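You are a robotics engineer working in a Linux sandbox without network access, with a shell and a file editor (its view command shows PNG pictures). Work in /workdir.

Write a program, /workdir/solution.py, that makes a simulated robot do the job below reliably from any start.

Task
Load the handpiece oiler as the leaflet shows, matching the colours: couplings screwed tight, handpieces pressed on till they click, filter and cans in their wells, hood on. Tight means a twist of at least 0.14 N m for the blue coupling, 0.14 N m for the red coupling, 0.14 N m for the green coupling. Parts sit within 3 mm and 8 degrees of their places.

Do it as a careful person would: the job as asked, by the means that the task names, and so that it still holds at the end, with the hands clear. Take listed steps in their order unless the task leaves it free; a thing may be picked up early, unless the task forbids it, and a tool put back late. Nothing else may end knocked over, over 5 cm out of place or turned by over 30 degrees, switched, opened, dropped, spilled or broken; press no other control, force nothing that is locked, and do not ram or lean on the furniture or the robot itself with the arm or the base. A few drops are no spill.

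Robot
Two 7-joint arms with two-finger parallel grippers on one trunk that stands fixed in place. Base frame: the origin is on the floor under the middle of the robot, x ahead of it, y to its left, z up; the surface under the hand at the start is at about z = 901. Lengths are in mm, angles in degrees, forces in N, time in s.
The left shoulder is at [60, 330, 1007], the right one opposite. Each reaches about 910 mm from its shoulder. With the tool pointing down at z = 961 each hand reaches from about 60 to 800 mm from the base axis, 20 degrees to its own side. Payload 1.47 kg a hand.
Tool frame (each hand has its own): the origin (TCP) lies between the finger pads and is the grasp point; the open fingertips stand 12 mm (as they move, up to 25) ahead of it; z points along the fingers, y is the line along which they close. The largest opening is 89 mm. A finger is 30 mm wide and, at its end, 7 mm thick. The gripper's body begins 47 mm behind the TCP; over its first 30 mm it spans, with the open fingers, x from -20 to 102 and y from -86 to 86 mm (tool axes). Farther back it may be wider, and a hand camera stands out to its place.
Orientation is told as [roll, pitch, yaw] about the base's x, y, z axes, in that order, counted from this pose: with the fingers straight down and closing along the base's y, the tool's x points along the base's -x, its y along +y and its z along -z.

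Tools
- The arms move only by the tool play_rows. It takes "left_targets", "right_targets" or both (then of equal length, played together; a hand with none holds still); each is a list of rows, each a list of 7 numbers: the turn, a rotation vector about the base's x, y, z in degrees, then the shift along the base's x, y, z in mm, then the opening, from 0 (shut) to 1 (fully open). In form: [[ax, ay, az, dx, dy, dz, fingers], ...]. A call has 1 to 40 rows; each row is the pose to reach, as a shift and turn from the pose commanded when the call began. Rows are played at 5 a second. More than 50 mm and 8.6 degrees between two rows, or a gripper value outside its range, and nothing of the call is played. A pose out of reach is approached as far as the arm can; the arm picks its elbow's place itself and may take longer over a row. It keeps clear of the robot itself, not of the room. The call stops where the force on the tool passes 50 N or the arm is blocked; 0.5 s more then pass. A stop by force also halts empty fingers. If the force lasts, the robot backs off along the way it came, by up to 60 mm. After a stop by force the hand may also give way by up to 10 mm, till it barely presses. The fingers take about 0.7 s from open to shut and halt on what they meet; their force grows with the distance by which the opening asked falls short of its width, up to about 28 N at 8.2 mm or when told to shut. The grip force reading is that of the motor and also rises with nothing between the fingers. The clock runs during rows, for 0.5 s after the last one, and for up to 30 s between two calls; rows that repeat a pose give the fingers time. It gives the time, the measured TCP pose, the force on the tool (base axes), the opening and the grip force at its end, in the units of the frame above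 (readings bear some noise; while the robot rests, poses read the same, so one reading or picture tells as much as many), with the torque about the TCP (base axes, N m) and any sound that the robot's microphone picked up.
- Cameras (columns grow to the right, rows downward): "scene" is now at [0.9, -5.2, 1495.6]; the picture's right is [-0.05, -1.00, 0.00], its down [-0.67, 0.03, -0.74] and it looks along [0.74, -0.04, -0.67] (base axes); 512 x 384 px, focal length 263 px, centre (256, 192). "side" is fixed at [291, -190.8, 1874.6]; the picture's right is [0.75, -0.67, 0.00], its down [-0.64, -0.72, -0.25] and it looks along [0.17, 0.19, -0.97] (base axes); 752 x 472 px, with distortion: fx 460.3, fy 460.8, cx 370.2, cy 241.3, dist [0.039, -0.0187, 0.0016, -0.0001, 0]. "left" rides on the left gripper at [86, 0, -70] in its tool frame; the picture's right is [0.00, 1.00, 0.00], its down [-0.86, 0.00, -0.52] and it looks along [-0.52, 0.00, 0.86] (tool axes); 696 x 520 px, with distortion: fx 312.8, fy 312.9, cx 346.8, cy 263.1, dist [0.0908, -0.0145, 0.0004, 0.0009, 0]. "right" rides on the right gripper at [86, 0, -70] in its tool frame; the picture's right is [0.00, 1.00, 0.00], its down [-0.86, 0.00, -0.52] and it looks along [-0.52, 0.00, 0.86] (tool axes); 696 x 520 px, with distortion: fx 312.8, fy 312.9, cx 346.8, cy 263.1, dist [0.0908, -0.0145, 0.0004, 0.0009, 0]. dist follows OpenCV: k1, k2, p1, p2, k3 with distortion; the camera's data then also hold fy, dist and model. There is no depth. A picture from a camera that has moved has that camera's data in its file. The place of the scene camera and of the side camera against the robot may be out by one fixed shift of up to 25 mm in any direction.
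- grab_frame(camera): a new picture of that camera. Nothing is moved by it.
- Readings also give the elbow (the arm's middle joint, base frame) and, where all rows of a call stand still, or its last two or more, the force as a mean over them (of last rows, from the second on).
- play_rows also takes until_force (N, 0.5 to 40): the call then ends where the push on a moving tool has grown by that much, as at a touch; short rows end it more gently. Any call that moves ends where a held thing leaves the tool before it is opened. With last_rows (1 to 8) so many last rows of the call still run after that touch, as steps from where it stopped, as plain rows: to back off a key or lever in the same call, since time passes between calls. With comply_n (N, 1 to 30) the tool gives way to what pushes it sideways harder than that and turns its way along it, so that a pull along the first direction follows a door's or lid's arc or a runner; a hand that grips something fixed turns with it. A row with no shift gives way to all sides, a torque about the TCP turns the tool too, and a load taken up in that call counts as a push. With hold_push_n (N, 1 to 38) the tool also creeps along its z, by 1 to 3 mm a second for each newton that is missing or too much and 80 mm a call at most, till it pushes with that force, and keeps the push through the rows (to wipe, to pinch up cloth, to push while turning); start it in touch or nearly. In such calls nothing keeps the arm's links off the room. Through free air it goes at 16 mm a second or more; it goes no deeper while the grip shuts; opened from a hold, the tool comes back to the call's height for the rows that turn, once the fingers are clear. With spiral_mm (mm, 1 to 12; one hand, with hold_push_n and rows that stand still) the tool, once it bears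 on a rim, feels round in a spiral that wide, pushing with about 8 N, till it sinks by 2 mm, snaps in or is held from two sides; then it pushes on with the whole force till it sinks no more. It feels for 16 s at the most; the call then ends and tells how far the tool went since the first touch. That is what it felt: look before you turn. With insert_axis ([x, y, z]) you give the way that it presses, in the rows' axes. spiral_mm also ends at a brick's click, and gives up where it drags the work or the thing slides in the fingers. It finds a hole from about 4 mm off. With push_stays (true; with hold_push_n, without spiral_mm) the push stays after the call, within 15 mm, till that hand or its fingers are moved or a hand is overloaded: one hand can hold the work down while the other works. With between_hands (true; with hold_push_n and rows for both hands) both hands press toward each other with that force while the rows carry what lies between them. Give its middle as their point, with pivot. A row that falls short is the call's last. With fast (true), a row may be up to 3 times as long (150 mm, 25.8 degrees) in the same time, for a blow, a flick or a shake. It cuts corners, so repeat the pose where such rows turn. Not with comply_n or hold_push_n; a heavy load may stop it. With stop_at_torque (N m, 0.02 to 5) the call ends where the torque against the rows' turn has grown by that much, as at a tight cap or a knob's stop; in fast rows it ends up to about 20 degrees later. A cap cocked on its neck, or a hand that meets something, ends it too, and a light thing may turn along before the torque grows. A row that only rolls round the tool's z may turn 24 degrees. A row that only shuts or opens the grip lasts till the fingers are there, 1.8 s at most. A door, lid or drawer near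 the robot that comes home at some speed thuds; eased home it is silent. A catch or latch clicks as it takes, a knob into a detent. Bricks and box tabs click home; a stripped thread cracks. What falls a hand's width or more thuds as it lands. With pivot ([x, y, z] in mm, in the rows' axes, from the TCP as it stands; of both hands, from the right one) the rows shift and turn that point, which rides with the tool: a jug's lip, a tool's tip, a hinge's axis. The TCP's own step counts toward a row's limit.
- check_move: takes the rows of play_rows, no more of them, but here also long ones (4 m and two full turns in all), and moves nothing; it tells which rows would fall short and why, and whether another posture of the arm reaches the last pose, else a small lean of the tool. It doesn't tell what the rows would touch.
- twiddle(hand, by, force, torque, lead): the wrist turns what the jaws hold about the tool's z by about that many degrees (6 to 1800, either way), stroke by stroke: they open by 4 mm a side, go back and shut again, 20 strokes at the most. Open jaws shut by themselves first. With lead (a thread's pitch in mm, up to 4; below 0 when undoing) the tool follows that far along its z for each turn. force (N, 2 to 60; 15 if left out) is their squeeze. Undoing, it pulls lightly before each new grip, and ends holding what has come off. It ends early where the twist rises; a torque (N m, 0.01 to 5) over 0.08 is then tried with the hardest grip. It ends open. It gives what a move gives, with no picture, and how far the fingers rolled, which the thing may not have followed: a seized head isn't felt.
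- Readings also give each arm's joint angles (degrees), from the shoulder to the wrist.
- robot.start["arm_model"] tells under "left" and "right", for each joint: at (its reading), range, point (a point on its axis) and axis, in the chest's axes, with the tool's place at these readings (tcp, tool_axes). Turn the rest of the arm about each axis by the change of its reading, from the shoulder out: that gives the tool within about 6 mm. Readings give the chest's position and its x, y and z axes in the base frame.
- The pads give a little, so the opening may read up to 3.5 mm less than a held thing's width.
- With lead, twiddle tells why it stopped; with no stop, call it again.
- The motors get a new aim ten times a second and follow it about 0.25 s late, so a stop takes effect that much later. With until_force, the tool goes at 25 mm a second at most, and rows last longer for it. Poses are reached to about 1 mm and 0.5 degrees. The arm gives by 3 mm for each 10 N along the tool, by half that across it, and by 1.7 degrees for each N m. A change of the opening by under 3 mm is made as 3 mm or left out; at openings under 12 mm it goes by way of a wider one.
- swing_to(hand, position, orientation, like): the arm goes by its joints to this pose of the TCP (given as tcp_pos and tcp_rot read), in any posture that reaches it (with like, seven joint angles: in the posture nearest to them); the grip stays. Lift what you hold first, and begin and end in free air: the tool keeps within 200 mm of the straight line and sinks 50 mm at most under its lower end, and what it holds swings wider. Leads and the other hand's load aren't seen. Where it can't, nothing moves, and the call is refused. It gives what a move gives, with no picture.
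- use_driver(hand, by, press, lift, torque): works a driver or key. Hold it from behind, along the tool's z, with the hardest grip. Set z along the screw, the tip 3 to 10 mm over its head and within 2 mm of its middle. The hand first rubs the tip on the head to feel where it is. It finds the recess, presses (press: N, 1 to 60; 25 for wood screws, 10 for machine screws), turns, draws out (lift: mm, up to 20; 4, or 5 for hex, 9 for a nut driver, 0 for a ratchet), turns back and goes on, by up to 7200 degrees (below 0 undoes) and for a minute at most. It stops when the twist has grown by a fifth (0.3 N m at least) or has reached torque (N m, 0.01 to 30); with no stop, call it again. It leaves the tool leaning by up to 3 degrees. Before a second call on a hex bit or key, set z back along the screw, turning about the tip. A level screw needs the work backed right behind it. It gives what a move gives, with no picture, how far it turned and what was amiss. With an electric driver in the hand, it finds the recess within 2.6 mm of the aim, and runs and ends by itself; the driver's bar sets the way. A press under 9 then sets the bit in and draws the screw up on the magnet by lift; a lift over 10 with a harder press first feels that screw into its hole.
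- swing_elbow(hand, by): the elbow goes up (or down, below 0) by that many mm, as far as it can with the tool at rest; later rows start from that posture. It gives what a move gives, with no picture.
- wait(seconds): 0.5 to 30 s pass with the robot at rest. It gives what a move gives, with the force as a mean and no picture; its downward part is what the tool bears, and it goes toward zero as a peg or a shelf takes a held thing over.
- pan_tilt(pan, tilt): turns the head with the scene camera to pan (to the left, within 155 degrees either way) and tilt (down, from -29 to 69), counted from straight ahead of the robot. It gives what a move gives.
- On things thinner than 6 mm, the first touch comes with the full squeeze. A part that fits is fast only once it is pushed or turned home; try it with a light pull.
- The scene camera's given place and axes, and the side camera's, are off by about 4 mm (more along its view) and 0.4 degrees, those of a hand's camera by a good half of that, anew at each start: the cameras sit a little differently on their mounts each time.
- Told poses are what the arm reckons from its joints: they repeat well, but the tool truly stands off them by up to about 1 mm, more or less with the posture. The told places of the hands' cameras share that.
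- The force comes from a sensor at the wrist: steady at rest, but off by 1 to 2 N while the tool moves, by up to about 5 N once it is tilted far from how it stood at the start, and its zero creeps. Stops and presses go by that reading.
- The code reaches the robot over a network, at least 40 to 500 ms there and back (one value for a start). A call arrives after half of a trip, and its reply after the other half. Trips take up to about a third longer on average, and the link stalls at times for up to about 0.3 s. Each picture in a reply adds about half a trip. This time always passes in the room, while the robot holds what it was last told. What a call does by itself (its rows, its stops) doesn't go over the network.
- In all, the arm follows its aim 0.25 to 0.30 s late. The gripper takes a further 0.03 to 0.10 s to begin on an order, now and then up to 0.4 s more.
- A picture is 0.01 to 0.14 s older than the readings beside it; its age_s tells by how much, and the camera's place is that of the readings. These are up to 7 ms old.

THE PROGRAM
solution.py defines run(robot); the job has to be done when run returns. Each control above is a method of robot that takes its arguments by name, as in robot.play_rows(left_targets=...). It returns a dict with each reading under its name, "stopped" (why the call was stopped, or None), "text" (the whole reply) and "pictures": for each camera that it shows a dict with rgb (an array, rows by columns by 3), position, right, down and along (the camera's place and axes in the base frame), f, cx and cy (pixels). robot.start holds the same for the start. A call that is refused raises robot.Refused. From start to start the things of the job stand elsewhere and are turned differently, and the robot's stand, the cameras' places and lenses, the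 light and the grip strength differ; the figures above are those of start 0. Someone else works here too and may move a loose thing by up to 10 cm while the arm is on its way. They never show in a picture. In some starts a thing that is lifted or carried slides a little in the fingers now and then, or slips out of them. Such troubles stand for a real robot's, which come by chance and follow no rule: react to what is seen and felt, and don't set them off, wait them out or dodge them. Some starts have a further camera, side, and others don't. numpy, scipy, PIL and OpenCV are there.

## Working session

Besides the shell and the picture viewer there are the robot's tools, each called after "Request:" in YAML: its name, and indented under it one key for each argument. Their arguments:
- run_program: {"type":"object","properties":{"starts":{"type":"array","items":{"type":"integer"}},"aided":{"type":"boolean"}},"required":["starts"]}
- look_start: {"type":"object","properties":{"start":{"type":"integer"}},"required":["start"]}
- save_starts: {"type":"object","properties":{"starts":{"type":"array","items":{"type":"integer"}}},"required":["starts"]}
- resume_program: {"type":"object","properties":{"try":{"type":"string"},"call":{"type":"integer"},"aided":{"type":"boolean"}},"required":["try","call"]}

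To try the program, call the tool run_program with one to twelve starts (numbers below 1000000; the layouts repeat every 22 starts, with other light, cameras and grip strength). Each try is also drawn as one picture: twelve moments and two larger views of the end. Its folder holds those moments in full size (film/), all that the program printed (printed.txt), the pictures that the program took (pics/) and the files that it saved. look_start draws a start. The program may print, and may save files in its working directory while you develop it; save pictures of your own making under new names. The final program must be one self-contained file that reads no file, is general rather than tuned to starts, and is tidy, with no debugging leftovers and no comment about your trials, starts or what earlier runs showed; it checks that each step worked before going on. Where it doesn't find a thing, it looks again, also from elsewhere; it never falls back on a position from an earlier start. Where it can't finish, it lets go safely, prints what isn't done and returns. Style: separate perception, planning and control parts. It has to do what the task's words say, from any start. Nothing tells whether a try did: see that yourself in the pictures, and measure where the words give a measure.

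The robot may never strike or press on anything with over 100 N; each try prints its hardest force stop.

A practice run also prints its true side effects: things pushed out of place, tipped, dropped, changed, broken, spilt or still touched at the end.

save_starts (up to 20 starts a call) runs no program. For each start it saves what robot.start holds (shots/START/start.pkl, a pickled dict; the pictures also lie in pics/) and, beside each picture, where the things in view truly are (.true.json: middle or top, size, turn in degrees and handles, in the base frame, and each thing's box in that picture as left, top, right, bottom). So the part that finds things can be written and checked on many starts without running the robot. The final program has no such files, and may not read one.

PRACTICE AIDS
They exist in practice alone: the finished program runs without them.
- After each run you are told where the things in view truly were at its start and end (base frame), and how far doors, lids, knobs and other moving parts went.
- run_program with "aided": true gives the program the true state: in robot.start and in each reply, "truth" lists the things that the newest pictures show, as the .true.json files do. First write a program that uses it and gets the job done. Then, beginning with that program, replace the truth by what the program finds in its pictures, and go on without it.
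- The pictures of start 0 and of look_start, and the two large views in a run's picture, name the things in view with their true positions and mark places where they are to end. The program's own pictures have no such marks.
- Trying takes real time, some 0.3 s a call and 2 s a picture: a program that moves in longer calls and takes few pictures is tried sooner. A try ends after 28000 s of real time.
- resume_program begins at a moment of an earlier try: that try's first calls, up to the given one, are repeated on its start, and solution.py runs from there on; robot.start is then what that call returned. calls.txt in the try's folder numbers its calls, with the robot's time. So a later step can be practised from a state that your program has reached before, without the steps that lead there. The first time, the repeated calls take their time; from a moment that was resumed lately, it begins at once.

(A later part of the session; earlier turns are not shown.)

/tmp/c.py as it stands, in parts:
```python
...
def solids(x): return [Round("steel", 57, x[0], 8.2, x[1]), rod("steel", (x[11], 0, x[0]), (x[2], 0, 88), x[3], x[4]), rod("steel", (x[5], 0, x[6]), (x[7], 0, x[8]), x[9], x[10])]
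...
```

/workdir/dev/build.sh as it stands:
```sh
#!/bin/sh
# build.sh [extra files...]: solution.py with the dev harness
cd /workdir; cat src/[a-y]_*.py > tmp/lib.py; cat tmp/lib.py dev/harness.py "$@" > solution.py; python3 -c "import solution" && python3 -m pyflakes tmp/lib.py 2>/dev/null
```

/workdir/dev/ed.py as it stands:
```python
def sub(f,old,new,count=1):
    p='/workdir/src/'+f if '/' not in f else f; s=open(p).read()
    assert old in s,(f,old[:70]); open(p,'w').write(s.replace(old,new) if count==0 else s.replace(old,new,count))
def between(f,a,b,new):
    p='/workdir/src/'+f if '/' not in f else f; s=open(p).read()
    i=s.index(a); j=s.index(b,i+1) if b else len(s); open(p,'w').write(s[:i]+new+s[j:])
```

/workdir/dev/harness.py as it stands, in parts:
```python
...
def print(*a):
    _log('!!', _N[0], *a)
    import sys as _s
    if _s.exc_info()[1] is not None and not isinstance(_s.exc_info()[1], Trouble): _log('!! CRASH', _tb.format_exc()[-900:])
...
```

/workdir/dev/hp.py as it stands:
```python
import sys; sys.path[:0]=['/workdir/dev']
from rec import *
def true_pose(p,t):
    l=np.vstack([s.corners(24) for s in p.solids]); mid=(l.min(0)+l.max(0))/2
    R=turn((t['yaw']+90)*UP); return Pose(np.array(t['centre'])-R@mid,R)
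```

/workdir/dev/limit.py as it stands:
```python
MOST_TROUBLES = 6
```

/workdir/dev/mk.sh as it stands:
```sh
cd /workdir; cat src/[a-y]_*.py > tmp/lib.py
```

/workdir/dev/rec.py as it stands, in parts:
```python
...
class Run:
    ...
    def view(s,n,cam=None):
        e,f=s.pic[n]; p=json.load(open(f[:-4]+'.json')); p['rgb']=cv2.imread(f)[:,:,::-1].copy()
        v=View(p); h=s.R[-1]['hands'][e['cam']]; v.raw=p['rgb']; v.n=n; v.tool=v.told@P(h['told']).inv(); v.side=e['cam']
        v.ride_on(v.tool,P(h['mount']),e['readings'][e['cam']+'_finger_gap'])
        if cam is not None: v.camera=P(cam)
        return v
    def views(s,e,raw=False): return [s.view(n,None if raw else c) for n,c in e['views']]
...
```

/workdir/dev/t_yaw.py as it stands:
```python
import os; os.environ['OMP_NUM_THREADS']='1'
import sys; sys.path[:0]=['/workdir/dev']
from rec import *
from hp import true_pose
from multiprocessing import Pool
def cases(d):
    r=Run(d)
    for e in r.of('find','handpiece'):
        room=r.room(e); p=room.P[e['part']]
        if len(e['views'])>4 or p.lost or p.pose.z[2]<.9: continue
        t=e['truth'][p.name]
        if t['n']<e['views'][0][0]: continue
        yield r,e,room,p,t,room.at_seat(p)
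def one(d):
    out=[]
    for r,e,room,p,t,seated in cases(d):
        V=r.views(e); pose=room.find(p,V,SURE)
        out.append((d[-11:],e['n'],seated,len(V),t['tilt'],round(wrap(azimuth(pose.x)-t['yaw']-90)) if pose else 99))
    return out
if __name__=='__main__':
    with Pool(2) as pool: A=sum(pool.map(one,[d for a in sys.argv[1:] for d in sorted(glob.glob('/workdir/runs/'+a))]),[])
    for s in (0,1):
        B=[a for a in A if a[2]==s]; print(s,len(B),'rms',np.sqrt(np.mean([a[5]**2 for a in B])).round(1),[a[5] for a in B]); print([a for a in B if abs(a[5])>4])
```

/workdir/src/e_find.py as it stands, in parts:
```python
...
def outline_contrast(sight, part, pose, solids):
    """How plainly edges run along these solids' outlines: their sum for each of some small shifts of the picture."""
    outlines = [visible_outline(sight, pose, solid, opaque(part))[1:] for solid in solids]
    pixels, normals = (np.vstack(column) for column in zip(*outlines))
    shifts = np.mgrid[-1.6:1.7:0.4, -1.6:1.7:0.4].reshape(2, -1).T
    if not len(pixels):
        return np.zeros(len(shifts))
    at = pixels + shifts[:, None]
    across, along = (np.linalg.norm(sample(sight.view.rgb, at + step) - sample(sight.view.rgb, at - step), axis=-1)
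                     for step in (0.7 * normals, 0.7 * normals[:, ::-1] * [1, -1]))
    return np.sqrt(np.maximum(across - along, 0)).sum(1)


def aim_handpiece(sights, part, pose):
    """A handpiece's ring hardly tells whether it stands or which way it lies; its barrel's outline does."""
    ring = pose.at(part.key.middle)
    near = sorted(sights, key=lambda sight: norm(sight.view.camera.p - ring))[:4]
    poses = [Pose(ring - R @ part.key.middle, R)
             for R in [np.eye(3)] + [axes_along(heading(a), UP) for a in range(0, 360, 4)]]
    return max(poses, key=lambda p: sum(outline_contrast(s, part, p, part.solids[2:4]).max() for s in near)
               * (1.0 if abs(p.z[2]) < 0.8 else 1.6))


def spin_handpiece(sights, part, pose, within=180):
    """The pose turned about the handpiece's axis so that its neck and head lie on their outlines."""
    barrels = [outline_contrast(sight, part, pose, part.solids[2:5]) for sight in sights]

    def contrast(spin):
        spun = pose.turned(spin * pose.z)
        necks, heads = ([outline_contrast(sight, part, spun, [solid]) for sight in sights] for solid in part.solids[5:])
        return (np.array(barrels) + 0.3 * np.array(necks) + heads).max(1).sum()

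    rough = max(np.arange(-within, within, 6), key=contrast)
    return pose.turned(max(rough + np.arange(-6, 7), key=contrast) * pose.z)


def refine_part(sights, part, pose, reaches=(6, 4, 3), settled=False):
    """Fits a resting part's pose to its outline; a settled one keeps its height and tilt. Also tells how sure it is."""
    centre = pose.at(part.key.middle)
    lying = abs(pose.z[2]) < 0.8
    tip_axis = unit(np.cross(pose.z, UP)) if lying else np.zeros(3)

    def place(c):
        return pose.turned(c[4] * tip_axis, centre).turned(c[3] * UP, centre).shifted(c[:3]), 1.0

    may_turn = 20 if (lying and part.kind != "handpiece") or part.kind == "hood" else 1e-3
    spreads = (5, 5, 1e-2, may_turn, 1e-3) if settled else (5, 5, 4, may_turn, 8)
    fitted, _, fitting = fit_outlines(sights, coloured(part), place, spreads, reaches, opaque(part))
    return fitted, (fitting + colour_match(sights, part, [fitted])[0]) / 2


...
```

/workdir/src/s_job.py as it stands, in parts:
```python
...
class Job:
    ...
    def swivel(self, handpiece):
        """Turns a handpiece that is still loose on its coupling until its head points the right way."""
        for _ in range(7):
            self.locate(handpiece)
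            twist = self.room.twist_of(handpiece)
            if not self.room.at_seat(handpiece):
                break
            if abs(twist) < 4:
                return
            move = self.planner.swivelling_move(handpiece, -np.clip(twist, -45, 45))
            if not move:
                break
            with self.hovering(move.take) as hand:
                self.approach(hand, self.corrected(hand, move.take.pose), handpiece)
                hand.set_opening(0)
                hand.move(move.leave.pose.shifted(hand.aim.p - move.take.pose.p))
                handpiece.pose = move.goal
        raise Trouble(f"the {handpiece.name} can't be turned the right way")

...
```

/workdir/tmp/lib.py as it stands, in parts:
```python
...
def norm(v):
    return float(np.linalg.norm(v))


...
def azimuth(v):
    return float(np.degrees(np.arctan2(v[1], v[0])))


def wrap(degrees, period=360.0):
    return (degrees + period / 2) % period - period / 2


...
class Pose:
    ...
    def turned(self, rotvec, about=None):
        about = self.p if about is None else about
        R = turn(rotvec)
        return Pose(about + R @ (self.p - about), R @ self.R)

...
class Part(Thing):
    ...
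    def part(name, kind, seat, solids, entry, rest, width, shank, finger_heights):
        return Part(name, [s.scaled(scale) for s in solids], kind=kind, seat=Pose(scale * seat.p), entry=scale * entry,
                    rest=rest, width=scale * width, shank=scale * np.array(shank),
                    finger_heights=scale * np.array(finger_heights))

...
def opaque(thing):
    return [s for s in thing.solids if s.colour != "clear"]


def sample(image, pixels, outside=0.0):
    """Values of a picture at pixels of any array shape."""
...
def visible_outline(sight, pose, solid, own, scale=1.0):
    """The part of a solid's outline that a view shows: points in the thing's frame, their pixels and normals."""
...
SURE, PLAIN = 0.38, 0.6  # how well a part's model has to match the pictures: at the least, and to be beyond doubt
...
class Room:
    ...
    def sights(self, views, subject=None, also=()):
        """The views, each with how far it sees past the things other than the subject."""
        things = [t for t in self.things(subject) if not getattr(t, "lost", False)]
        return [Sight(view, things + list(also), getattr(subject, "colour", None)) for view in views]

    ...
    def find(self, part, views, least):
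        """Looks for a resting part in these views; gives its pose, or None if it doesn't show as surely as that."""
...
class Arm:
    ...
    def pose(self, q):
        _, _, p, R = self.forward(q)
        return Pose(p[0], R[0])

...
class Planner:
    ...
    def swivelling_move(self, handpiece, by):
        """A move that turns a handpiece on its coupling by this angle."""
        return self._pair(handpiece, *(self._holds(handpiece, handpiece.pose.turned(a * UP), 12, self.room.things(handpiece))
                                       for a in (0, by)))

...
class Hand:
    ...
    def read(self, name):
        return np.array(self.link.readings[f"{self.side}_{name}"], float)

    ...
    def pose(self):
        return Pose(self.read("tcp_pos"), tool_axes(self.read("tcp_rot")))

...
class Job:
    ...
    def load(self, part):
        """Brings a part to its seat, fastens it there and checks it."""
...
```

View /workdir/tmp/m.png

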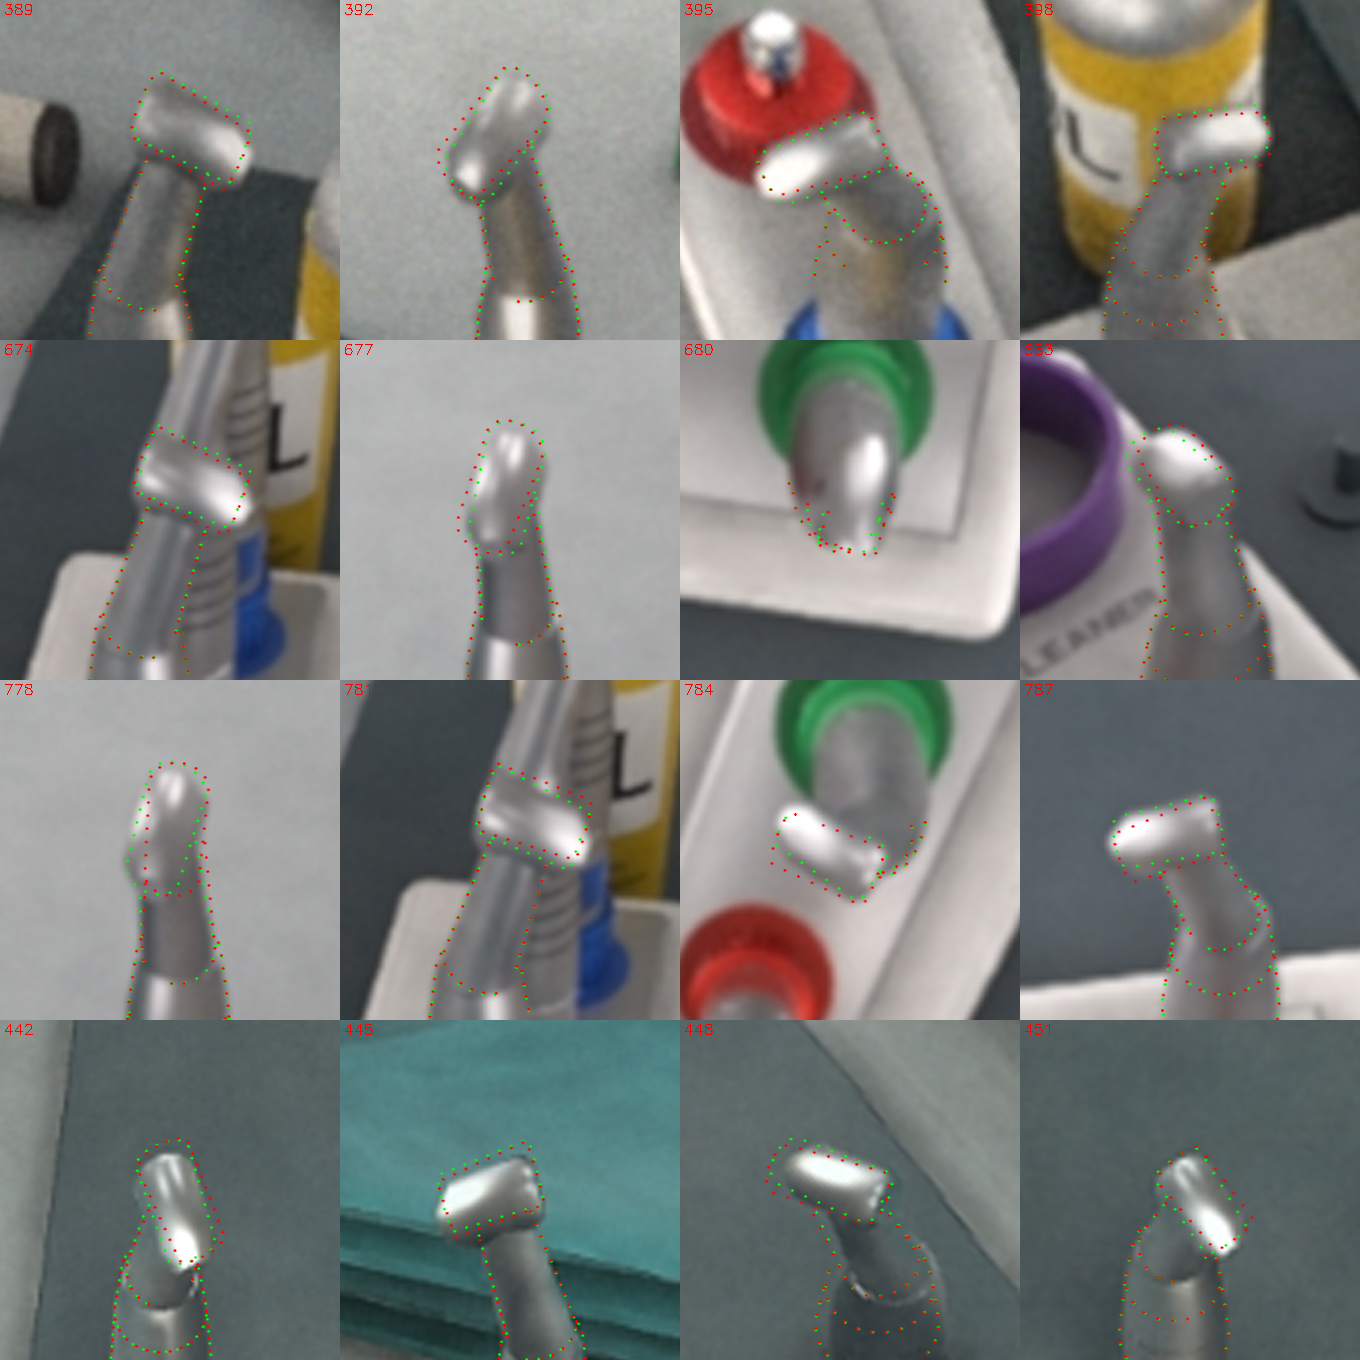

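```bash
cd /workdir && cat > tmp/a.py <<'E'
import os; os.environ['OMP_NUM_THREADS']='1'
import sys; sys.path[:0]=['/workdir/dev']
from t_yaw import *
SH=np.mgrid[-1.6:1.7:0.4, -1.6:1.7:0.4].reshape(2,-1).T
def feats(s,p,pose,solids):
    O=[visible_outline(s,pose,so,opaque(p))[1:] for so in solids]; px,nm=(np.vstack(c) for c in zip(*O))
    if not len(px): return np.zeros((NV,len(SH)))
    at=px+SH[:,None]; rgb=s.view.rgb
    g=lambda a,st:np.linalg.norm(sample(rgb,a+st)-sample(rgb,a-st),axis=-1)
    ac=g(at,.7*nm); al=g(at,.7*nm[:,::-1]*[1,-1]); o=g(at+2*nm,.7*nm); i=g(at-2*nm,.7*nm); o3=g(at+3*nm,.7*nm)
    L=sample(s.view.grey,at); x=np.maximum(ac-al,0)
    return np.array([np.sqrt(x),x/(x+8),x/(x+20),np.sqrt(x/(L+20)),np.sqrt(np.maximum(x-o,0)),np.sqrt(np.maximum(x-.5*(o+i),0)),x/(ac+o+6),x/(ac+o+i+6),np.sqrt(x)-np.sqrt(o3)*.7,x/(ac+o+o3+10),np.sqrt(x)-.5*np.sqrt(o)-.5*np.sqrt(o3)]).sum(2)
NV=11; SP=np.arange(-20,21,2)
def one(d):
    out=[]
    for r,e,room,p,t,seated in cases(d):
        V=r.views(e); pose=room.find(p,V,SURE)
        if not pose or len(V)<4: continue
        tp=pose.turned(-wrap(azimuth(pose.x)-t['yaw']-90)*pose.z); S=room.sights(V,p)
        B=np.array([feats(s,p,tp,p.solids[2:5]) for s in S])
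        N,H=(np.array([[feats(s,p,tp.turned(a*tp.z),[so]) for s in S] for a in SP]) for so in p.solids[5:])
        out.append((seated,B,N,H))
    return out
with Pool(2) as pool: R=sum(pool.map(one,sorted(glob.glob('/workdir/runs/01[56]_*'))),[])
pickle.dump(R,open('tmp/yaw.pkl','wb')); print(len(R))
E
time python3 tmp/a.py; cat > tmp/b.py <<'E'
import pickle,numpy as np
from scipy import ndimage
R=pickle.load(open('tmp/yaw.pkl','rb')); SP=np.arange(-20,21,2)
B,N,H=(np.array([r[k] for r in R]) for k in(1,2,3))
for v in range(B.shape[2]):
    o=[]
    for wb,wn in((1,.3),(1,1),(.4,.3),(.4,1)):
      for sm in(.01,1.5):
        sc=(wb*B[:,None,:,v]+wn*N[:,:,:,v]+H[:,:,:,v]).max(-1).sum(-1); sc=ndimage.gaussian_filter1d(sc,sm,axis=1,mode='nearest')
        e=(ndimage.zoom(sc,(1,81/21),order=3).argmax(1)-40)/2
        o.append('%.1f/%d'%(np.sqrt((e**2).mean()),abs(e).max()))
    print(v,*o)
E
python3 tmp/b.py
```

```text
174
0 2.8/10 2.2/9 2.6/9 2.0/8 2.6/10 2.1/9 2.7/9 2.0/8
1 3.1/10 2.4/10 3.3/10 2.4/9 3.1/10 2.5/9 3.2/9 2.5/9
2 2.9/10 2.3/10 2.9/10 2.2/9 2.9/10 2.3/9 2.9/9 2.2/8
3 2.8/10 2.1/6 2.5/8 2.0/5 2.8/10 2.1/6 2.5/7 1.9/5
4 2.5/7 2.1/6 2.3/6 1.8/5 2.4/7 2.0/5 2.1/5 1.8/4
5 2.7/8 2.3/6 2.5/8 2.1/7 2.5/8 2.2/7 2.5/8 2.0/7
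6 2.9/7 2.3/7 2.7/7 2.1/6 2.8/7 2.2/7 2.7/7 2.0/5
7 2.8/8 2.2/8 2.7/8 2.1/7 2.6/8 2.1/7 2.6/8 1.9/5
8 2.8/10 2.3/10 2.4/10 2.0/9 2.6/10 2.2/10 2.5/10 2.0/9
9 2.6/7 2.2/7 2.3/7 2.0/6 2.6/7 2.1/7 2.4/7 1.8/5
10 2.7/10 2.4/10 2.8/10 2.3/9 2.8/10 2.3/9 2.6/10 2.2/9
real	1m18.348s
user	2m29.101s
sys	0m1.105s
```

```bash
cd /workdir && cat > tmp/e.py <<'E'
import sys; sys.path[:0]=['/workdir/dev']
from ed import *
between('e_find.py','    at = pixels + shifts[:, None]\n','def aim_handpiece','''    at, step = pixels + shifts[:, None], 0.7 * normals
    across, along, outside = (np.linalg.norm(sample(sight.view.rgb, p + d) - sample(sight.view.rgb, p - d), axis=-1)
                              for p, d in ((at, step), (at, step[:, ::-1] * [1, -1]), (at + 2 * normals, step)))
    return np.sqrt(np.maximum(across - along - outside, 0)).sum(1)


''')
between('e_find.py','def spin_handpiece','def refine_part','''def spin_handpiece(sights, part, pose):
    """The pose turned about the handpiece's axis so that its neck and head lie on their outlines."""
    barrels = np.array([outline_contrast(sight, part, pose, part.solids[2:5]) for sight in sights])

    def contrast(spin):
        heads = [outline_contrast(sight, part, pose.turned(spin * pose.z), part.solids[5:]) for sight in sights]
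        return (0.4 * barrels + heads).max(1).sum()

    spins = max(range(0, 360, 8), key=contrast) + np.arange(-15, 16)
    return pose.turned(spins[ndimage.gaussian_filter1d([contrast(spin) for spin in spins], 3.5).argmax()] * pose.z)


''')
sub('s_job.py','''            if abs(twist) < 4:
                return
            move = self.planner.swivelling_move(handpiece, -np.clip(twist, -45, 45))''','''            if abs(twist) < 4.5:
                return
            move = self.planner.swivelling_move(handpiece, -np.clip(twist - np.sign(twist), -45, 45))''')
E
python3 tmp/e.py && sh dev/mk.sh && python3 dev/t_yaw.py '016_*' '015_*' | cut -c1-500; cat dev/t_perc.py
```

```text
0 51 rms 2.0 [0, -1, 0, -2, -2, -2, -1, -2, -3, -5, -1, 0, -1, -2, -2, -1, -1, -2, -3, -2, 1, 0, -3, 3, -1, -1, -1, -1, -1, -3, 1, -2, -2, 0, 1, -2, -2, 2, 1, 0, 0, 3, 0, -3, -2, -1, 1, 2, -4, -4, -1]
[('016_start17', 277, False, 4, 0, -5)]
1 123 rms 1.6 [-3, -3, -3, 1, 1, 1, 3, 3, -1, 2, 3, 4, -2, -4, 0, -2, -1, -5, 0, 0, -3, 0, 1, -1, 2, 2, 0, 0, -1, -3, -2, 1, 1, 0, 2, 3, 0, 0, 0, -1, -2, -1, -1, -2, -2, -2, 1, 2, 0, 0, 0, 1, -1, 0, 1, 1, 2, 1, 2, 1, 2, 2, 0, 0, 0, 2, 3, 1, 0, 2, 1, 2, 2, 1, 1, 1, 1, 0, 1, 0, -1, 1, 1, -1, 0, 0, 0, 1, 3, 3, 2, 3, 2, -1, -1, 0, -1, -2, 1, 0, -2, 1, 1, 1, 1, 2, 1, 1, 1, -1, -1, -1, 1, 1, 0, -1, 2, 0, -1, 1, -1, -1, 0]
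[('016_start15', 683, True, 4, 0, -5)]
import os; os.environ['OMP_NUM_THREADS']='1'
import sys; sys.path[:0]=['/workdir/dev']
from rec import *
from multiprocessing import Pool
cv2.setNumThreads(1)
S=[]
fp=lib.find_part
def spy(*a,**k):
    r=fp(*a,**k); S.append(r[1]); return r
lib.find_part=spy
def err(part,t):
    if part.lost: return None
    l=np.vstack([s.corners(24) for s in part.solids]); d=part.pose.at((l.min(0)+l.max(0))/2)-t['centre']
    tilt=angle_between(part.pose.z,UP)-t['tilt']; yaw=0
    if part.kind in('handpiece','hood') and t['tilt']<30: yaw=wrap(azimuth(part.pose.x)-t['yaw']-90,360 if part.kind=='handpiece' else 180)
    return d,tilt,yaw
def one(d):
    r=Run(d); F=r.of('find'); e=F[0]; room=r.room(e); views=r.views(e,True); out=[]; st=[]
    sure={}
    f0=room.find
    def f(part,v,l):
        S.clear(); x=f0(part,v,l); sure[part.name]=S[-1] if x else max(S); return x
    room.find=f
    room.update(room.lost(),views)
    def rep(tag,p,t,lim):
        x=err(p,t); s=sure[p.name]
        st.append((tag,p.kind,s,*( (norm(x[0][:2]),x[0][2],x[1],x[2]) if x else (np.nan,)*4)))
        if not x: out.append('%s %s LOST %.2f'%(tag,p.name,s))
        elif norm(x[0])>lim or abs(x[1])>6 or abs(x[2])>lim+2 or s<0.5: out.append('%s %s %s t%.0f y%.0f s%.2f'%(tag,p.name,*x,s))
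    for p in room.parts:
        if p.name in e['truth']: rep('S',p,e['truth'][p.name],5)
    if hasattr(room,'add_pegs'): room.add_pegs()
    if '013' in d or 'look' in open(d+'/log.txt').read(300):
      for e2 in F:
        if e2['n']==e['n']: continue
        p=room.P[e2['part']]; t=e2['truth'][p.name]; old=e2['parts'][p.name][0]
        if old is None or norm(old[0][:2]-t['centre'][:2])>70: continue
        v=r.views(e2,True)
        g=room.moved(v)
        for x in g: x.lost=False; out.append('recheck %s @%d'%(x.name,e2['n']))
        room.update([p],v); rep('C%d'%e2['n'],p,t,2.5)
    return os.path.basename(d),out,st
if __name__=='__main__':
    D=[d for a in sys.argv[1:] for d in sorted(glob.glob('/workdir/runs/'+a))]; A=[]
    with Pool(2) as pool:
        for n,out,st in pool.imap(one,D): print(n,'; '.join(out)); A+=st
    for tag in 'SC':
        for k in('coupling','handpiece','filter','can','hood'):
            a=np.array([s[2:] for s in A if s[0][0]==tag and s[1]==k])
            if len(a): print(tag,k,len(a),'lost',np.isnan(a[:,1]).sum(),'sure',np.round(np.percentile(a[:,0],[5,50])*100),'xy',np.nanpercentile(a[:,1],[50,90]),'z',np.nanpercentile(a[:,2],[10,50,90]),'yaw',np.nanpercentile(np.abs(a[:,4]),[50,90]))
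```

```bash
cd /workdir && time python3 dev/t_perc.py '016_*' '015_*' '014_start4' '014_start7' '014_start13' 2>&1 | cut -c1-330; sh dev/build.sh dev/limit.py && python3 -m pyflakes tmp/lib.py; python3 -c "import ast;ast.parse(open('solution.py').read())"
```

```text
016_start10 
016_start11 
016_start14 S splash hood LOST 0.72
016_start15 S cleaner can [ 0.6  2.2 -4.8] t-1 y0 s0.74
016_start17 
016_start19 
016_start2 S mist filter [-14.2  -4.2  12. ] t90 y0 s0.47
016_start21 
016_start22 
016_start27 
016_start3 
016_start30 
015_start0 
015_start1 
015_start12 
015_start16 
015_start18 S splash hood LOST 0.74
015_start20 
015_start6 
015_start9 S splash hood LOST 0.91
014_start4 
014_start7 
014_start13 S splash hood LOST 0.89
S coupling 69 lost 0 sure [82. 91.] xy [1.  2.1] z [-2.  -0.7  0.6] yaw [0. 0.]
S handpiece 69 lost 0 sure [64. 73.] xy [1.1 1.9] z [-1.2 -0.1  1.4] yaw [1. 3.]
S filter 23 lost 0 sure [71. 82.] xy [1. 2.] z [-2.  -0.6  0.7] yaw [0. 0.]
S can 46 lost 0 sure [64. 73.] xy [1.  1.8] z [-2.7 -1.2  0.2] yaw [0. 0.]
S hood 23 lost 4 sure [71. 80.] xy [1.  1.6] z [-2.  -1.1 -0.2] yaw [0.2 1. ]
real	2m4.697s
user	4m0.857s
sys	0m1.910s
```

Request:
run_program:
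  starts: [47,55,58,59,46,63,66,56,62,64,53,57]
  aided: true

```text
start 47: the program ran to its end; ended at 1784 s after 859 calls; force stops 0; side effects: none; picture: runs/017_start47/film.png
truly, at the start (base frame, mm): oil can middle [579.0, 231.0, 977.0], turned -13.0 degrees; cleaner can middle [627.0, 415.0, 934.0], turned 4.0 degrees; mist filter middle [428.0, 308.0, 937.0], turned -5.0 degrees; splash hood middle [669.0, 249.0, 995.0], turned -89.0 degrees; blue coupling middle [748.0, -231.0, 921.0], turned 37.0 degrees; blue-ringed handpiece middle [628.0, -112.0, 971.0], turned -114.0 degrees; red coupling middle [420.0, 76.0, 921.0], turned -123.0 degrees; red-ringed handpiece middle [630.0, -174.0, 971.0], turned -89.0 degrees; green coupling middle [431.0, -39.0, 921.0], turned 78.0 degrees; green-ringed handpiece middle [630.0, -235.0, 971.0], turned -64.0 degrees; folded scrub top middle [619.0, -445.0, 936.0]; folded scrub top middle [612.0, -440.0, 917.0]; handpiece oiler middle [591.0, 34.0, 948.0], turned -89.0 degrees
truly, at the end (base frame, mm): oil can middle [645.0, 103.0, 1018.0], turned -57.0 degrees; cleaner can middle [648.0, -34.0, 1018.0], turned 8.0 degrees; mist filter middle [647.0, 35.0, 986.0], turned -34.0 degrees; splash hood middle [550.0, 33.0, 1036.0], turned -89.0 degrees; blue coupling middle [549.0, 95.0, 982.0], turned -15.0 degrees; blue-ringed handpiece middle [553.0, 95.0, 1032.0], turned -91.0 degrees; red coupling middle [550.0, 33.0, 982.0], turned 86.0 degrees; red-ringed handpiece middle [554.0, 33.0, 1032.0], turned -91.0 degrees; green coupling middle [551.0, -29.0, 982.0], turned 85.0 degrees; green-ringed handpiece middle [555.0, -28.0, 1032.0], turned -88.0 degrees; rumpled scrub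 top middle [571.0, 518.0, 948.0], its own corners (two of the hem, then the upper outer ends) [[586.0, 419.0, 909.0], [550.0, 529.0, 909.0], [703.0, 444.0, 921.0], [511.0, 446.0, 908.0]], the middle of its top edge [601.0, 629.0, 912.0], 12% lying open; folded scrub top middle [619.0, -445.0, 936.0]; folded scrub top middle [612.0, -440.0, 917.0]

start 55: the program ran to its end; ended at 1717 s after 843 calls; force stops 0; side effects: none; picture: runs/017_start55/film.png
truly, at the start (base frame, mm): oil can middle [578.0, 75.0, 963.0], turned -85.0 degrees; cleaner can middle [437.0, 86.0, 955.0], turned -152.0 degrees; mist filter middle [489.0, 194.0, 931.0], turned -90.0 degrees; splash hood middle [682.0, 138.0, 980.0], turned -82.0 degrees; blue coupling middle [842.0, -325.0, 907.0], turned 179.0 degrees; blue-ringed handpiece middle [683.0, -214.0, 956.0], turned -107.0 degrees; red coupling middle [485.0, -227.0, 907.0], turned 62.0 degrees; red-ringed handpiece middle [692.0, -273.0, 956.0], turned -82.0 degrees; green coupling middle [489.0, 3.0, 915.0], turned 16.0 degrees; green-ringed handpiece middle [700.0, -332.0, 956.0], turned -57.0 degrees; handpiece oiler middle [628.0, -78.0, 934.0], turned -82.0 degrees; handpiece board middle [622.0, -79.0, 908.0], turned -82.0 degrees; rumpled scrub top middle [548.0, 397.0, 937.0], its own corners (two of the hem, then the upper outer ends) [[569.0, 305.0, 897.0], [528.0, 405.0, 895.0], [687.0, 335.0, 905.0], [499.0, 321.0, 895.0]], the middle of its top edge [565.0, 511.0, 898.0], 12% lying open
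truly, at the end (base frame, mm): oil can middle [674.0, -4.0, 1003.0], turned -123.0 degrees; cleaner can middle [693.0, -138.0, 1003.0], turned -174.0 degrees; mist filter middle [683.0, -71.0, 971.0], turned -97.0 degrees; splash hood middle [588.0, -84.0, 1021.0], turned -82.0 degrees; blue coupling middle [580.0, -23.0, 968.0], turned -150.0 degrees; blue-ringed handpiece middle [583.0, -22.0, 1017.0], turned -80.0 degrees; red coupling middle [588.0, -84.0, 968.0], turned 78.0 degrees; red-ringed handpiece middle [592.0, -83.0, 1017.0], turned -81.0 degrees; green coupling middle [597.0, -145.0, 968.0], turned 128.0 degrees; green-ringed handpiece middle [600.0, -144.0, 1017.0], turned -82.0 degrees; rumpled scrub top middle [548.0, 397.0, 937.0], its own corners (two of the hem, then the upper outer ends) [[569.0, 305.0, 897.0], [528.0, 405.0, 895.0], [687.0, 335.0, 905.0], [499.0, 321.0, 895.0]], the middle of its top edge [565.0, 511.0, 898.0], 12% lying open

start 58: the program ran to its end; ended at 1467 s after 728 calls; force stops 0; side effects: none; picture: runs/017_start58/film.png
truly, at the start (base frame, mm): oil can middle [648.0, 108.0, 970.0], turned -103.0 degrees; cleaner can middle [576.0, 155.0, 970.0], turned -148.0 degrees; mist filter middle [465.0, -123.0, 919.0], turned 82.0 degrees; splash hood middle [776.0, 106.0, 987.0], turned -98.0 degrees; blue coupling middle [710.0, -348.0, 925.0], turned 122.0 degrees; blue-ringed handpiece middle [678.0, -246.0, 964.0], turned -123.0 degrees; red coupling middle [550.0, -325.0, 925.0], turned -3.0 degrees; red-ringed handpiece middle [669.0, -307.0, 964.0], turned -98.0 degrees; green coupling middle [472.0, -282.0, 915.0], turned 133.0 degrees; green-ringed handpiece middle [660.0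, -368.0, 964.0], turned -73.0 degrees; rumpled scrub top middle [717.0, 384.0, 948.0], its own corners (two of the hem, then the upper outer ends) [[712.0, 290.0, 908.0], [700.0, 398.0, 906.0], [834.0, 287.0, 916.0], [648.0, 325.0, 905.0]], the middle of its top edge [765.0, 489.0, 909.0], 12% lying open
truly, at the end (base frame, mm): oil can middle [723.0, -38.0, 1008.0], turned -110.0 degrees; cleaner can middle [705.0, -165.0, 1008.0], turned 174.0 degrees; mist filter middle [715.0, -102.0, 978.0], turned 4.0 degrees; splash hood middle [625.0, -89.0, 1025.0], turned -98.0 degrees; blue coupling middle [633.0, -31.0, 975.0], turned -71.0 degrees; blue-ringed handpiece middle [636.0, -32.0, 1022.0], turned -99.0 degrees; red coupling middle [625.0, -89.0, 975.0], turned -143.0 degrees; red-ringed handpiece middle [628.0, -90.0, 1022.0], turned -99.0 degrees; green coupling middle [617.0, -147.0, 975.0], turned 22.0 degrees; green-ringed handpiece middle [620.0, -147.0, 1022.0], turned -96.0 degrees; folded scrub top middle [616.0, -572.0, 932.0]; folded scrub top middle [610.0, -566.0, 913.0]

start 59: the program ran to its end; ended at 1768 s after 903 calls; force stops 0; side effects: none; picture: runs/017_start59/film.png
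truly, at the start (base frame, mm): oil can middle [538.0, 298.0, 964.0], turned 92.0 degrees; cleaner can middle [375.0, 509.0, 921.0], turned 15.0 degrees; mist filter middle [392.0, 298.0, 914.0], turned 97.0 degrees; splash hood middle [650.0, 378.0, 980.0], turned -84.0 degrees; blue coupling middle [487.0, -114.0, 912.0], turned -90.0 degrees; blue-ringed handpiece middle [641.0, 29.0, 958.0], turned -109.0 degrees; red coupling middle [434.0, 85.0, 910.0], turned -119.0 degrees; red-ringed handpiece middle [648.0, -29.0, 958.0], turned -84.0 degrees; green coupling middle [454.0, -30.0, 912.0], turned -83.0 degrees; green-ringed handpiece middle [654.0, -88.0, 958.0], turned -59.0 degrees; handpiece oiler middle [591.0, 166.0, 938.0], turned -84.0 degrees; handpiece board middle [585.0, 165.0, 914.0], turned -84.0 degrees
truly, at the end (base frame, mm): oil can middle [635.0, 233.0, 1001.0], turned 98.0 degrees; cleaner can middle [648.0, 109.0, 1001.0], turned -165.0 degrees; mist filter middle [642.0, 171.0, 972.0], turned -138.0 degrees; splash hood middle [554.0, 161.0, 1017.0], turned -84.0 degrees; blue coupling middle [548.0, 218.0, 969.0], turned -34.0 degrees; blue-ringed handpiece middle [551.0, 218.0, 1014.0], turned -86.0 degrees; red coupling middle [554.0, 161.0, 969.0], turned 170.0 degrees; red-ringed handpiece middle [557.0, 162.0, 1014.0], turned -84.0 degrees; green coupling middle [560.0, 105.0, 969.0], turned -24.0 degrees; green-ringed handpiece middle [564.0, 106.0, 1014.0], turned -82.0 degrees; rumpled scrub top middle [525.0, 644.0, 942.0], its own corners (two of the hem, then the upper outer ends) [[546.0, 551.0, 903.0], [506.0, 652.0, 901.0], [664.0, 579.0, 911.0], [476.0, 568.0, 901.0]], the middle of its top edge [547.0, 757.0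, 904.0], 12% lying open

start 46: the program ran to its end; ended at 2141 s after 1015 calls; force stops 0; side effects: none; picture: runs/017_start46/film.png
truly, at the start (base frame, mm): oil can middle [589.0, 228.0, 956.0], turned -87.0 degrees; cleaner can middle [605.0, 310.0, 956.0], turned 166.0 degrees; mist filter middle [749.0, 343.0, 919.0], turned 116.0 degrees; splash hood middle [678.0, 289.0, 971.0], turned -87.0 degrees; blue coupling middle [494.0, 44.0, 912.0], turned 73.0 degrees; blue-ringed handpiece middle [652.0, -75.0, 950.0], turned -112.0 degrees; red coupling middle [717.0, -211.0, 912.0], turned 50.0 degrees; red-ringed handpiece middle [656.0, -137.0, 950.0], turned -87.0 degrees; green coupling middle [765.0, -188.0, 904.0], turned -73.0 degrees; green-ringed handpiece middle [659.0, -199.0, 950.0], turned -62.0 degrees; handpiece oiler middle [610.0, 70.0, 929.0], turned -87.0 degrees; handpiece board middle [605.0, 70.0, 906.0], turned -87.0 degrees
truly, at the end (base frame, mm): oil can middle [657.0, 134.0, 992.0], turned -84.0 degrees; cleaner can middle [663.0, 11.0, 992.0], turned 155.0 degrees; mist filter middle [660.0, 73.0, 963.0], turned 89.0 degrees; splash hood middle [573.0, 68.0, 1008.0], turned -87.0 degrees; blue coupling middle [570.0, 124.0, 960.0], turned -160.0 degrees; blue-ringed handpiece middle [573.0, 124.0, 1005.0], turned -87.0 degrees; red coupling middle [573.0, 68.0, 960.0], turned 178.0 degrees; red-ringed handpiece middle [576.0, 68.0, 1005.0], turned -89.0 degrees; green coupling middle [576.0, 12.0, 960.0], turned -107.0 degrees; green-ringed handpiece middle [580.0, 12.0, 1005.0], turned -88.0 degrees; rumpled scrub top middle [571.0, 551.0, 935.0], its own corners (two of the hem, then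 the upper outer ends) [[584.0, 457.0, 895.0], [551.0, 560.0, 893.0], [704.0, 478.0, 904.0], [515.0, 479.0, 893.0]], the middle of its top edge [597.0, 663.0, 896.0], 12% lying open

start 63: the program ran to its end; ended at 1547 s after 737 calls; force stops 0; side effects: none; picture: runs/017_start63/film.png
truly, at the start (base frame, mm): oil can middle [613.0, 36.0, 972.0], turned -158.0 degrees; cleaner can middle [481.0, -88.0, 964.0], turned -50.0 degrees; mist filter middle [465.0, -184.0, 935.0], turned 64.0 degrees; splash hood middle [750.0, 1.0, 988.0], turned -100.0 degrees; blue coupling middle [450.0, -259.0, 920.0], turned -95.0 degrees; blue-ringed handpiece middle [642.0, -332.0, 966.0], turned -125.0 degrees; red coupling middle [676.0, -485.0, 928.0], turned -103.0 degrees; red-ringed handpiece middle [631.0, -390.0, 966.0], turned -100.0 degrees; green coupling middle [564.0, -416.0, 928.0], turned 37.0 degrees; green-ringed handpiece middle [620.0, -448.0, 966.0], turned -75.0 degrees; folded scrub top middle [566.0, -662.0, 936.0]; folded scrub top middle [561.0, -656.0, 917.0]; handpiece oiler middle [632.0, -187.0, 946.0], turned -100.0 degrees; handpiece board middle [626.0, -186.0, 922.0], turned -100.0 degrees
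truly, at the end (base frame, mm): oil can middle [692.0, -135.0, 1009.0], turned -168.0 degrees; cleaner can middle [671.0, -257.0, 1009.0], turned 135.0 degrees; mist filter middle [681.0, -196.0, 980.0], turned 68.0 degrees; splash hood middle [595.0, -180.0, 1025.0], turned -100.0 degrees; blue coupling middle [605.0, -124.0, 977.0], turned 152.0 degrees; blue-ringed handpiece middle [608.0, -125.0, 1022.0], turned -99.0 degrees; red coupling middle [595.0, -180.0, 977.0], turned 178.0 degrees; red-ringed handpiece middle [598.0, -181.0, 1022.0], turned -100.0 degrees; green coupling middle [585.0, -236.0, 977.0], turned -179.0 degrees; green-ringed handpiece middle [588.0, -236.0, 1022.0], turned -97.0 degrees; folded scrub top middle [566.0, -662.0, 936.0]; folded scrub top middle [561.0, -656.0, 917.0]

start 66: the program ran to its end; ended at 1754 s after 873 calls; force stops 0; side effects: none; picture: runs/017_start66/film.png
truly, at the start (base frame, mm): oil can middle [602.0, 87.0, 963.0], turned -95.0 degrees; cleaner can middle [447.0, 62.0, 955.0], turned 175.0 degrees; mist filter middle [515.0, 195.0, 935.0], turned -177.0 degrees; splash hood middle [700.0, 134.0, 978.0], turned -95.0 degrees; blue coupling middle [438.0, -26.0, 913.0], turned -79.0 degrees; blue-ringed handpiece middle [626.0, -210.0, 958.0], turned -120.0 degrees; red coupling middle [438.0, -249.0, 918.0], turned 139.0 degrees; red-ringed handpiece middle [622.0, -269.0, 958.0], turned -95.0 degrees; green coupling middle [456.0, -328.0, 921.0], turned 170.0 degrees; green-ringed handpiece middle [617.0, -329.0, 958.0], turned -70.0 degrees; folded scrub top middle [586.0, -545.0, 930.0]; folded scrub top middle [580.0, -539.0, 911.0]; handpiece oiler middle [603.0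, -65.0, 938.0], turned -95.0 degrees; handpiece board middle [598.0, -65.0, 916.0], turned -95.0 degrees
truly, at the end (base frame, mm): oil can middle [656.0, -10.0, 998.0], turned -118.0 degrees; cleaner can middle [647.0, -129.0, 998.0], turned -13.0 degrees; mist filter middle [651.0, -70.0, 970.0], turned 19.0 degrees; splash hood middle [568.0, -63.0, 1014.0], turned -94.0 degrees; blue coupling middle [572.0, -9.0, 967.0], turned -28.0 degrees; blue-ringed handpiece middle [575.0, -9.0, 1011.0], turned -94.0 degrees; red coupling middle [568.0, -63.0, 967.0], turned -42.0 degrees; red-ringed handpiece middle [571.0, -63.0, 1011.0], turned -95.0 degrees; green coupling middle [564.0, -116.0, 967.0], turned -29.0 degrees; green-ringed handpiece middle [567.0, -117.0, 1011.0], turned -95.0 degrees; folded scrub top middle [586.0, -545.0, 930.0]; folded scrub top middle [580.0, -539.0, 911.0]; rumpled scrub top middle [628.0, 416.0, 945.0], its own corners (two of the hem, then the upper outer ends) [[629.0, 322.0, 905.0], [610.0, 428.0, 903.0], [750.0, 325.0, 913.0], [563.0, 352.0, 902.0]], the middle of its top edge [669.0, 523.0, 906.0], 12% lying open

start 56: the program ran to its end; ended at 1839 s after 929 calls; force stops 1, the hardest at 71 N; side effects: none; picture: runs/017_start56/film.png
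truly, at the start (base frame, mm): oil can middle [640.0, 116.0, 956.0], turned -95.0 degrees; cleaner can middle [484.0, 337.0, 913.0], turned -175.0 degrees; mist filter middle [683.0, 254.0, 927.0], turned 2.0 degrees; splash hood middle [739.0, 163.0, 972.0], turned -95.0 degrees; blue coupling middle [503.0, -247.0, 913.0], turned 110.0 degrees; blue-ringed handpiece middle [662.0, -186.0, 950.0], turned -120.0 degrees; red coupling middle [510.0, -82.0, 912.0], turned -17.0 degrees; red-ringed handpiece middle [657.0, -246.0, 950.0], turned -95.0 degrees; green coupling middle [610.0, -293.0, 913.0], turned 100.0 degrees; green-ringed handpiece middle [651.0, -307.0, 950.0], turned -70.0 degrees; folded scrub top middle [618.0, -519.0, 921.0]; folded scrub top middle [612.0, -513.0, 902.0]; handpiece oiler middle [639.0, -39.0, 930.0], turned -95.0 degrees; handpiece board middle [634.0, -39.0, 906.0], turned -95.0 degrees
truly, at the end (base frame, mm): oil can middle [695.0, 17.0, 992.0], turned -99.0 degrees; cleaner can middle [683.0, -105.0, 992.0], turned 108.0 degrees; mist filter middle [689.0, -44.0, 964.0], turned 48.0 degrees; splash hood middle [603.0, -37.0, 1008.0], turned -95.0 degrees; blue coupling middle [608.0, 19.0, 960.0], turned 78.0 degrees; blue-ringed handpiece middle [611.0, 19.0, 1005.0], turned -95.0 degrees; red coupling middle [603.0, -36.0, 960.0], turned 69.0 degrees; red-ringed handpiece middle [607.0, -36.0, 1005.0], turned -93.0 degrees; green coupling middle [598.0, -92.0, 960.0], turned 63.0 degrees; green-ringed handpiece middle [602.0, -92.0, 1005.0], turned -96.0 degrees; folded scrub top middle [618.0, -519.0, 921.0]; folded scrub top middle [612.0, -513.0, 902.0]

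start 62: the program ran to its end; ended at 1646 s after 765 calls; force stops 0; side effects: none; picture: runs/017_start62/film.png
truly, at the start (base frame, mm): oil can middle [614.0, 135.0, 972.0], turned -1.0 degrees; cleaner can middle [481.0, 270.0, 964.0], turned 112.0 degrees; mist filter middle [526.0, 141.0, 934.0], turned -147.0 degrees; splash hood middle [776.0, 172.0, 988.0], turned -103.0 degrees; blue coupling middle [436.0, -249.0, 919.0], turned -96.0 degrees; blue-ringed handpiece middle [652.0, -171.0, 965.0], turned -128.0 degrees; red coupling middle [552.0, 72.0, 926.0], turned -5.0 degrees; red-ringed handpiece middle [639.0, -232.0, 965.0], turned -103.0 degrees; green coupling middle [568.0, -268.0, 926.0], turned 12.0 degrees; green-ringed handpiece middle [625.0, -292.0, 965.0], turned -78.0 degrees; handpiece oiler middle [649.0, -20.0, 945.0], turned -103.0 degrees
truly, at the end (base frame, mm): oil can middle [714.0, 32.0, 1010.0], turned -13.0 degrees; cleaner can middle [686.0, -93.0, 1010.0], turned 99.0 degrees; mist filter middle [700.0, -31.0, 980.0], turned -114.0 degrees; splash hood middle [612.0, -12.0, 1026.0], turned -103.0 degrees; blue coupling middle [624.0, 46.0, 976.0], turned -101.0 degrees; blue-ringed handpiece middle [628.0, 45.0, 1023.0], turned -104.0 degrees; red coupling middle [612.0, -11.0, 976.0], turned -58.0 degrees; red-ringed handpiece middle [615.0, -12.0, 1023.0], turned -101.0 degrees; green coupling middle [599.0, -68.0, 976.0], turned -98.0 degrees; green-ringed handpiece middle [602.0, -69.0, 1023.0], turned -101.0 degrees; folded scrub top middle [565.0, -492.0, 934.0]; folded scrub top middle [560.0, -486.0, 915.0]

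start 64: the program ran to its end; ended at 1810 s after 954 calls; force stops 1, the hardest at 98 N; side effects: none; picture: runs/017_start64/film.png
truly, at the start (base frame, mm): oil can middle [557.0, 236.0, 965.0], turned 140.0 degrees; cleaner can middle [481.0, 287.0, 965.0], turned 76.0 degrees; mist filter middle [436.0, 124.0, 912.0], turned 96.0 degrees; splash hood middle [682.0, 275.0, 982.0], turned -85.0 degrees; blue coupling middle [551.0, -204.0, 918.0], turned -34.0 degrees; blue-ringed handpiece middle [665.0, -81.0, 958.0], turned -110.0 degrees; red coupling middle [477.0, -142.0, 910.0], turned 7.0 degrees; red-ringed handpiece middle [670.0, -140.0, 958.0], turned -85.0 degrees; green coupling middle [609.0, -241.0, 918.0], turned -116.0 degrees; green-ringed handpiece middle [675.0, -200.0, 958.0], turned -60.0 degrees; handpiece oiler middle [617.0, 60.0, 937.0], turned -85.0 degrees; handpiece board middle [611.0, 59.0, 910.0], turned -85.0 degrees
truly, at the end (base frame, mm): oil can middle [666.0, 131.0, 1005.0], turned 115.0 degrees; cleaner can middle [677.0, -3.0, 1005.0], turned 50.0 degrees; mist filter middle [671.0, 66.0, 974.0], turned -7.0 degrees; splash hood middle [681.0, 275.0, 982.0], turned -85.0 degrees; blue coupling middle [572.0, 117.0, 970.0], turned -108.0 degrees; blue-ringed handpiece middle [575.0, 117.0, 1019.0], turned -85.0 degrees; red coupling middle [577.0, 56.0, 970.0], turned -42.0 degrees; red-ringed handpiece middle [581.0, 57.0, 1019.0], turned -85.0 degrees; green coupling middle [582.0, -4.0, 970.0], turned 1.0 degrees; green-ringed handpiece middle [586.0, -4.0, 1019.0], turned -84.0 degrees; rumpled scrub top middle [563.0, 539.0, 940.0], its own corners (two of the hem, then the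 upper outer ends) [[579.0, 446.0, 900.0], [543.0, 548.0, 898.0], [699.0, 469.0, 908.0], [510.0, 465.0, 898.0]], the middle of its top edge [586.0, 652.0, 901.0], 12% lying open

start 53: the program ran to its end; ended at 1532 s after 776 calls; force stops 0; side effects: none; picture: runs/017_start53/film.png
truly, at the start (base frame, mm): oil can middle [621.0, 48.0, 973.0], turned -79.0 degrees; cleaner can middle [681.0, 109.0, 973.0], turned 42.0 degrees; mist filter middle [605.0, 158.0, 942.0], turned 16.0 degrees; splash hood middle [771.0, 61.0, 990.0], turned -104.0 degrees; blue coupling middle [468.0, -255.0, 926.0], turned -158.0 degrees; blue-ringed handpiece middle [644.0, -257.0, 966.0], turned -129.0 degrees; red coupling middle [514.0, 5.0, 918.0], turned 11.0 degrees; red-ringed handpiece middle [630.0, -313.0, 966.0], turned -104.0 degrees; green coupling middle [425.0, -341.0, 918.0], turned -44.0 degrees; green-ringed handpiece middle [615.0, -368.0, 966.0], turned -79.0 degrees; handpiece oiler middle [644.0, -114.0, 945.0], turned -104.0 degrees; handpiece board middle [639.0, -113.0, 918.0], turned -104.0 degrees
truly, at the end (base frame, mm): oil can middle [713.0, -62.0, 1013.0], turned -78.0 degrees; cleaner can middle [681.0, -192.0, 1013.0], turned 28.0 degrees; mist filter middle [697.0, -128.0, 981.0], turned 47.0 degrees; splash hood middle [605.0, -105.0, 1030.0], turned -104.0 degrees; blue coupling middle [621.0, -46.0, 978.0], turned 172.0 degrees; blue-ringed handpiece middle [624.0, -47.0, 1027.0], turned -106.0 degrees; red coupling middle [606.0, -104.0, 978.0], turned 121.0 degrees; red-ringed handpiece middle [609.0, -105.0, 1027.0], turned -102.0 degrees; green coupling middle [591.0, -163.0, 978.0], turned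 153.0 degrees; green-ringed handpiece middle [594.0, -164.0, 1027.0], turned -103.0 degrees; folded scrub top middle [546.0, -584.0, 933.0]; folded scrub top middle [542.0, -577.0, 914.0]

start 57: the program ran to its end; ended at 1301 s after 686 calls; force stops 0; side effects: none; picture: runs/017_start57/film.png
truly, at the start (base frame, mm): oil can middle [662.0, 41.0, 975.0], turned -100.0 degrees; cleaner can middle [577.0, 193.0, 975.0], turned -28.0 degrees; mist filter middle [508.0, 137.0, 925.0], turned 80.0 degrees; splash hood middle [768.0, 76.0, 991.0], turned -100.0 degrees; blue coupling middle [505.0, -232.0, 930.0], turned -125.0 degrees; blue-ringed handpiece middle [661.0, -255.0, 969.0], turned -125.0 degrees; red coupling middle [473.0, -358.0, 930.0], turned -28.0 degrees; red-ringed handpiece middle [651.0, -313.0, 969.0], turned -100.0 degrees; green coupling middle [526.0, -369.0, 930.0], turned 164.0 degrees; green-ringed handpiece middle [640.0, -370.0, 969.0], turned -75.0 degrees; handpiece oiler middle [649.0, -110.0, 948.0], turned -100.0 degrees; handpiece board middle [644.0, -109.0, 924.0], turned -100.0 degrees
truly, at the end (base frame, mm): oil can middle [710.0, -56.0, 1013.0], turned -111.0 degrees; cleaner can middle [689.0, -181.0, 1013.0], turned -52.0 degrees; mist filter middle [699.0, -119.0, 983.0], turned -5.0 degrees; splash hood middle [612.0, -104.0, 1029.0], turned -100.0 degrees; blue coupling middle [622.0, -47.0, 980.0], turned -32.0 degrees; blue-ringed handpiece middle [625.0, -47.0, 1026.0], turned -100.0 degrees; red coupling middle [612.0, -103.0, 980.0], turned -40.0 degrees; red-ringed handpiece middle [615.0, -104.0, 1026.0], turned -99.0 degrees; green coupling middle [602.0, -160.0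, 980.0], turned 37.0 degrees; green-ringed handpiece middle [605.0, -160.0, 1026.0], turned -95.0 degrees; folded scrub top middle [585.0, -586.0, 938.0]; folded scrub top middle [580.0, -579.0, 919.0]
```

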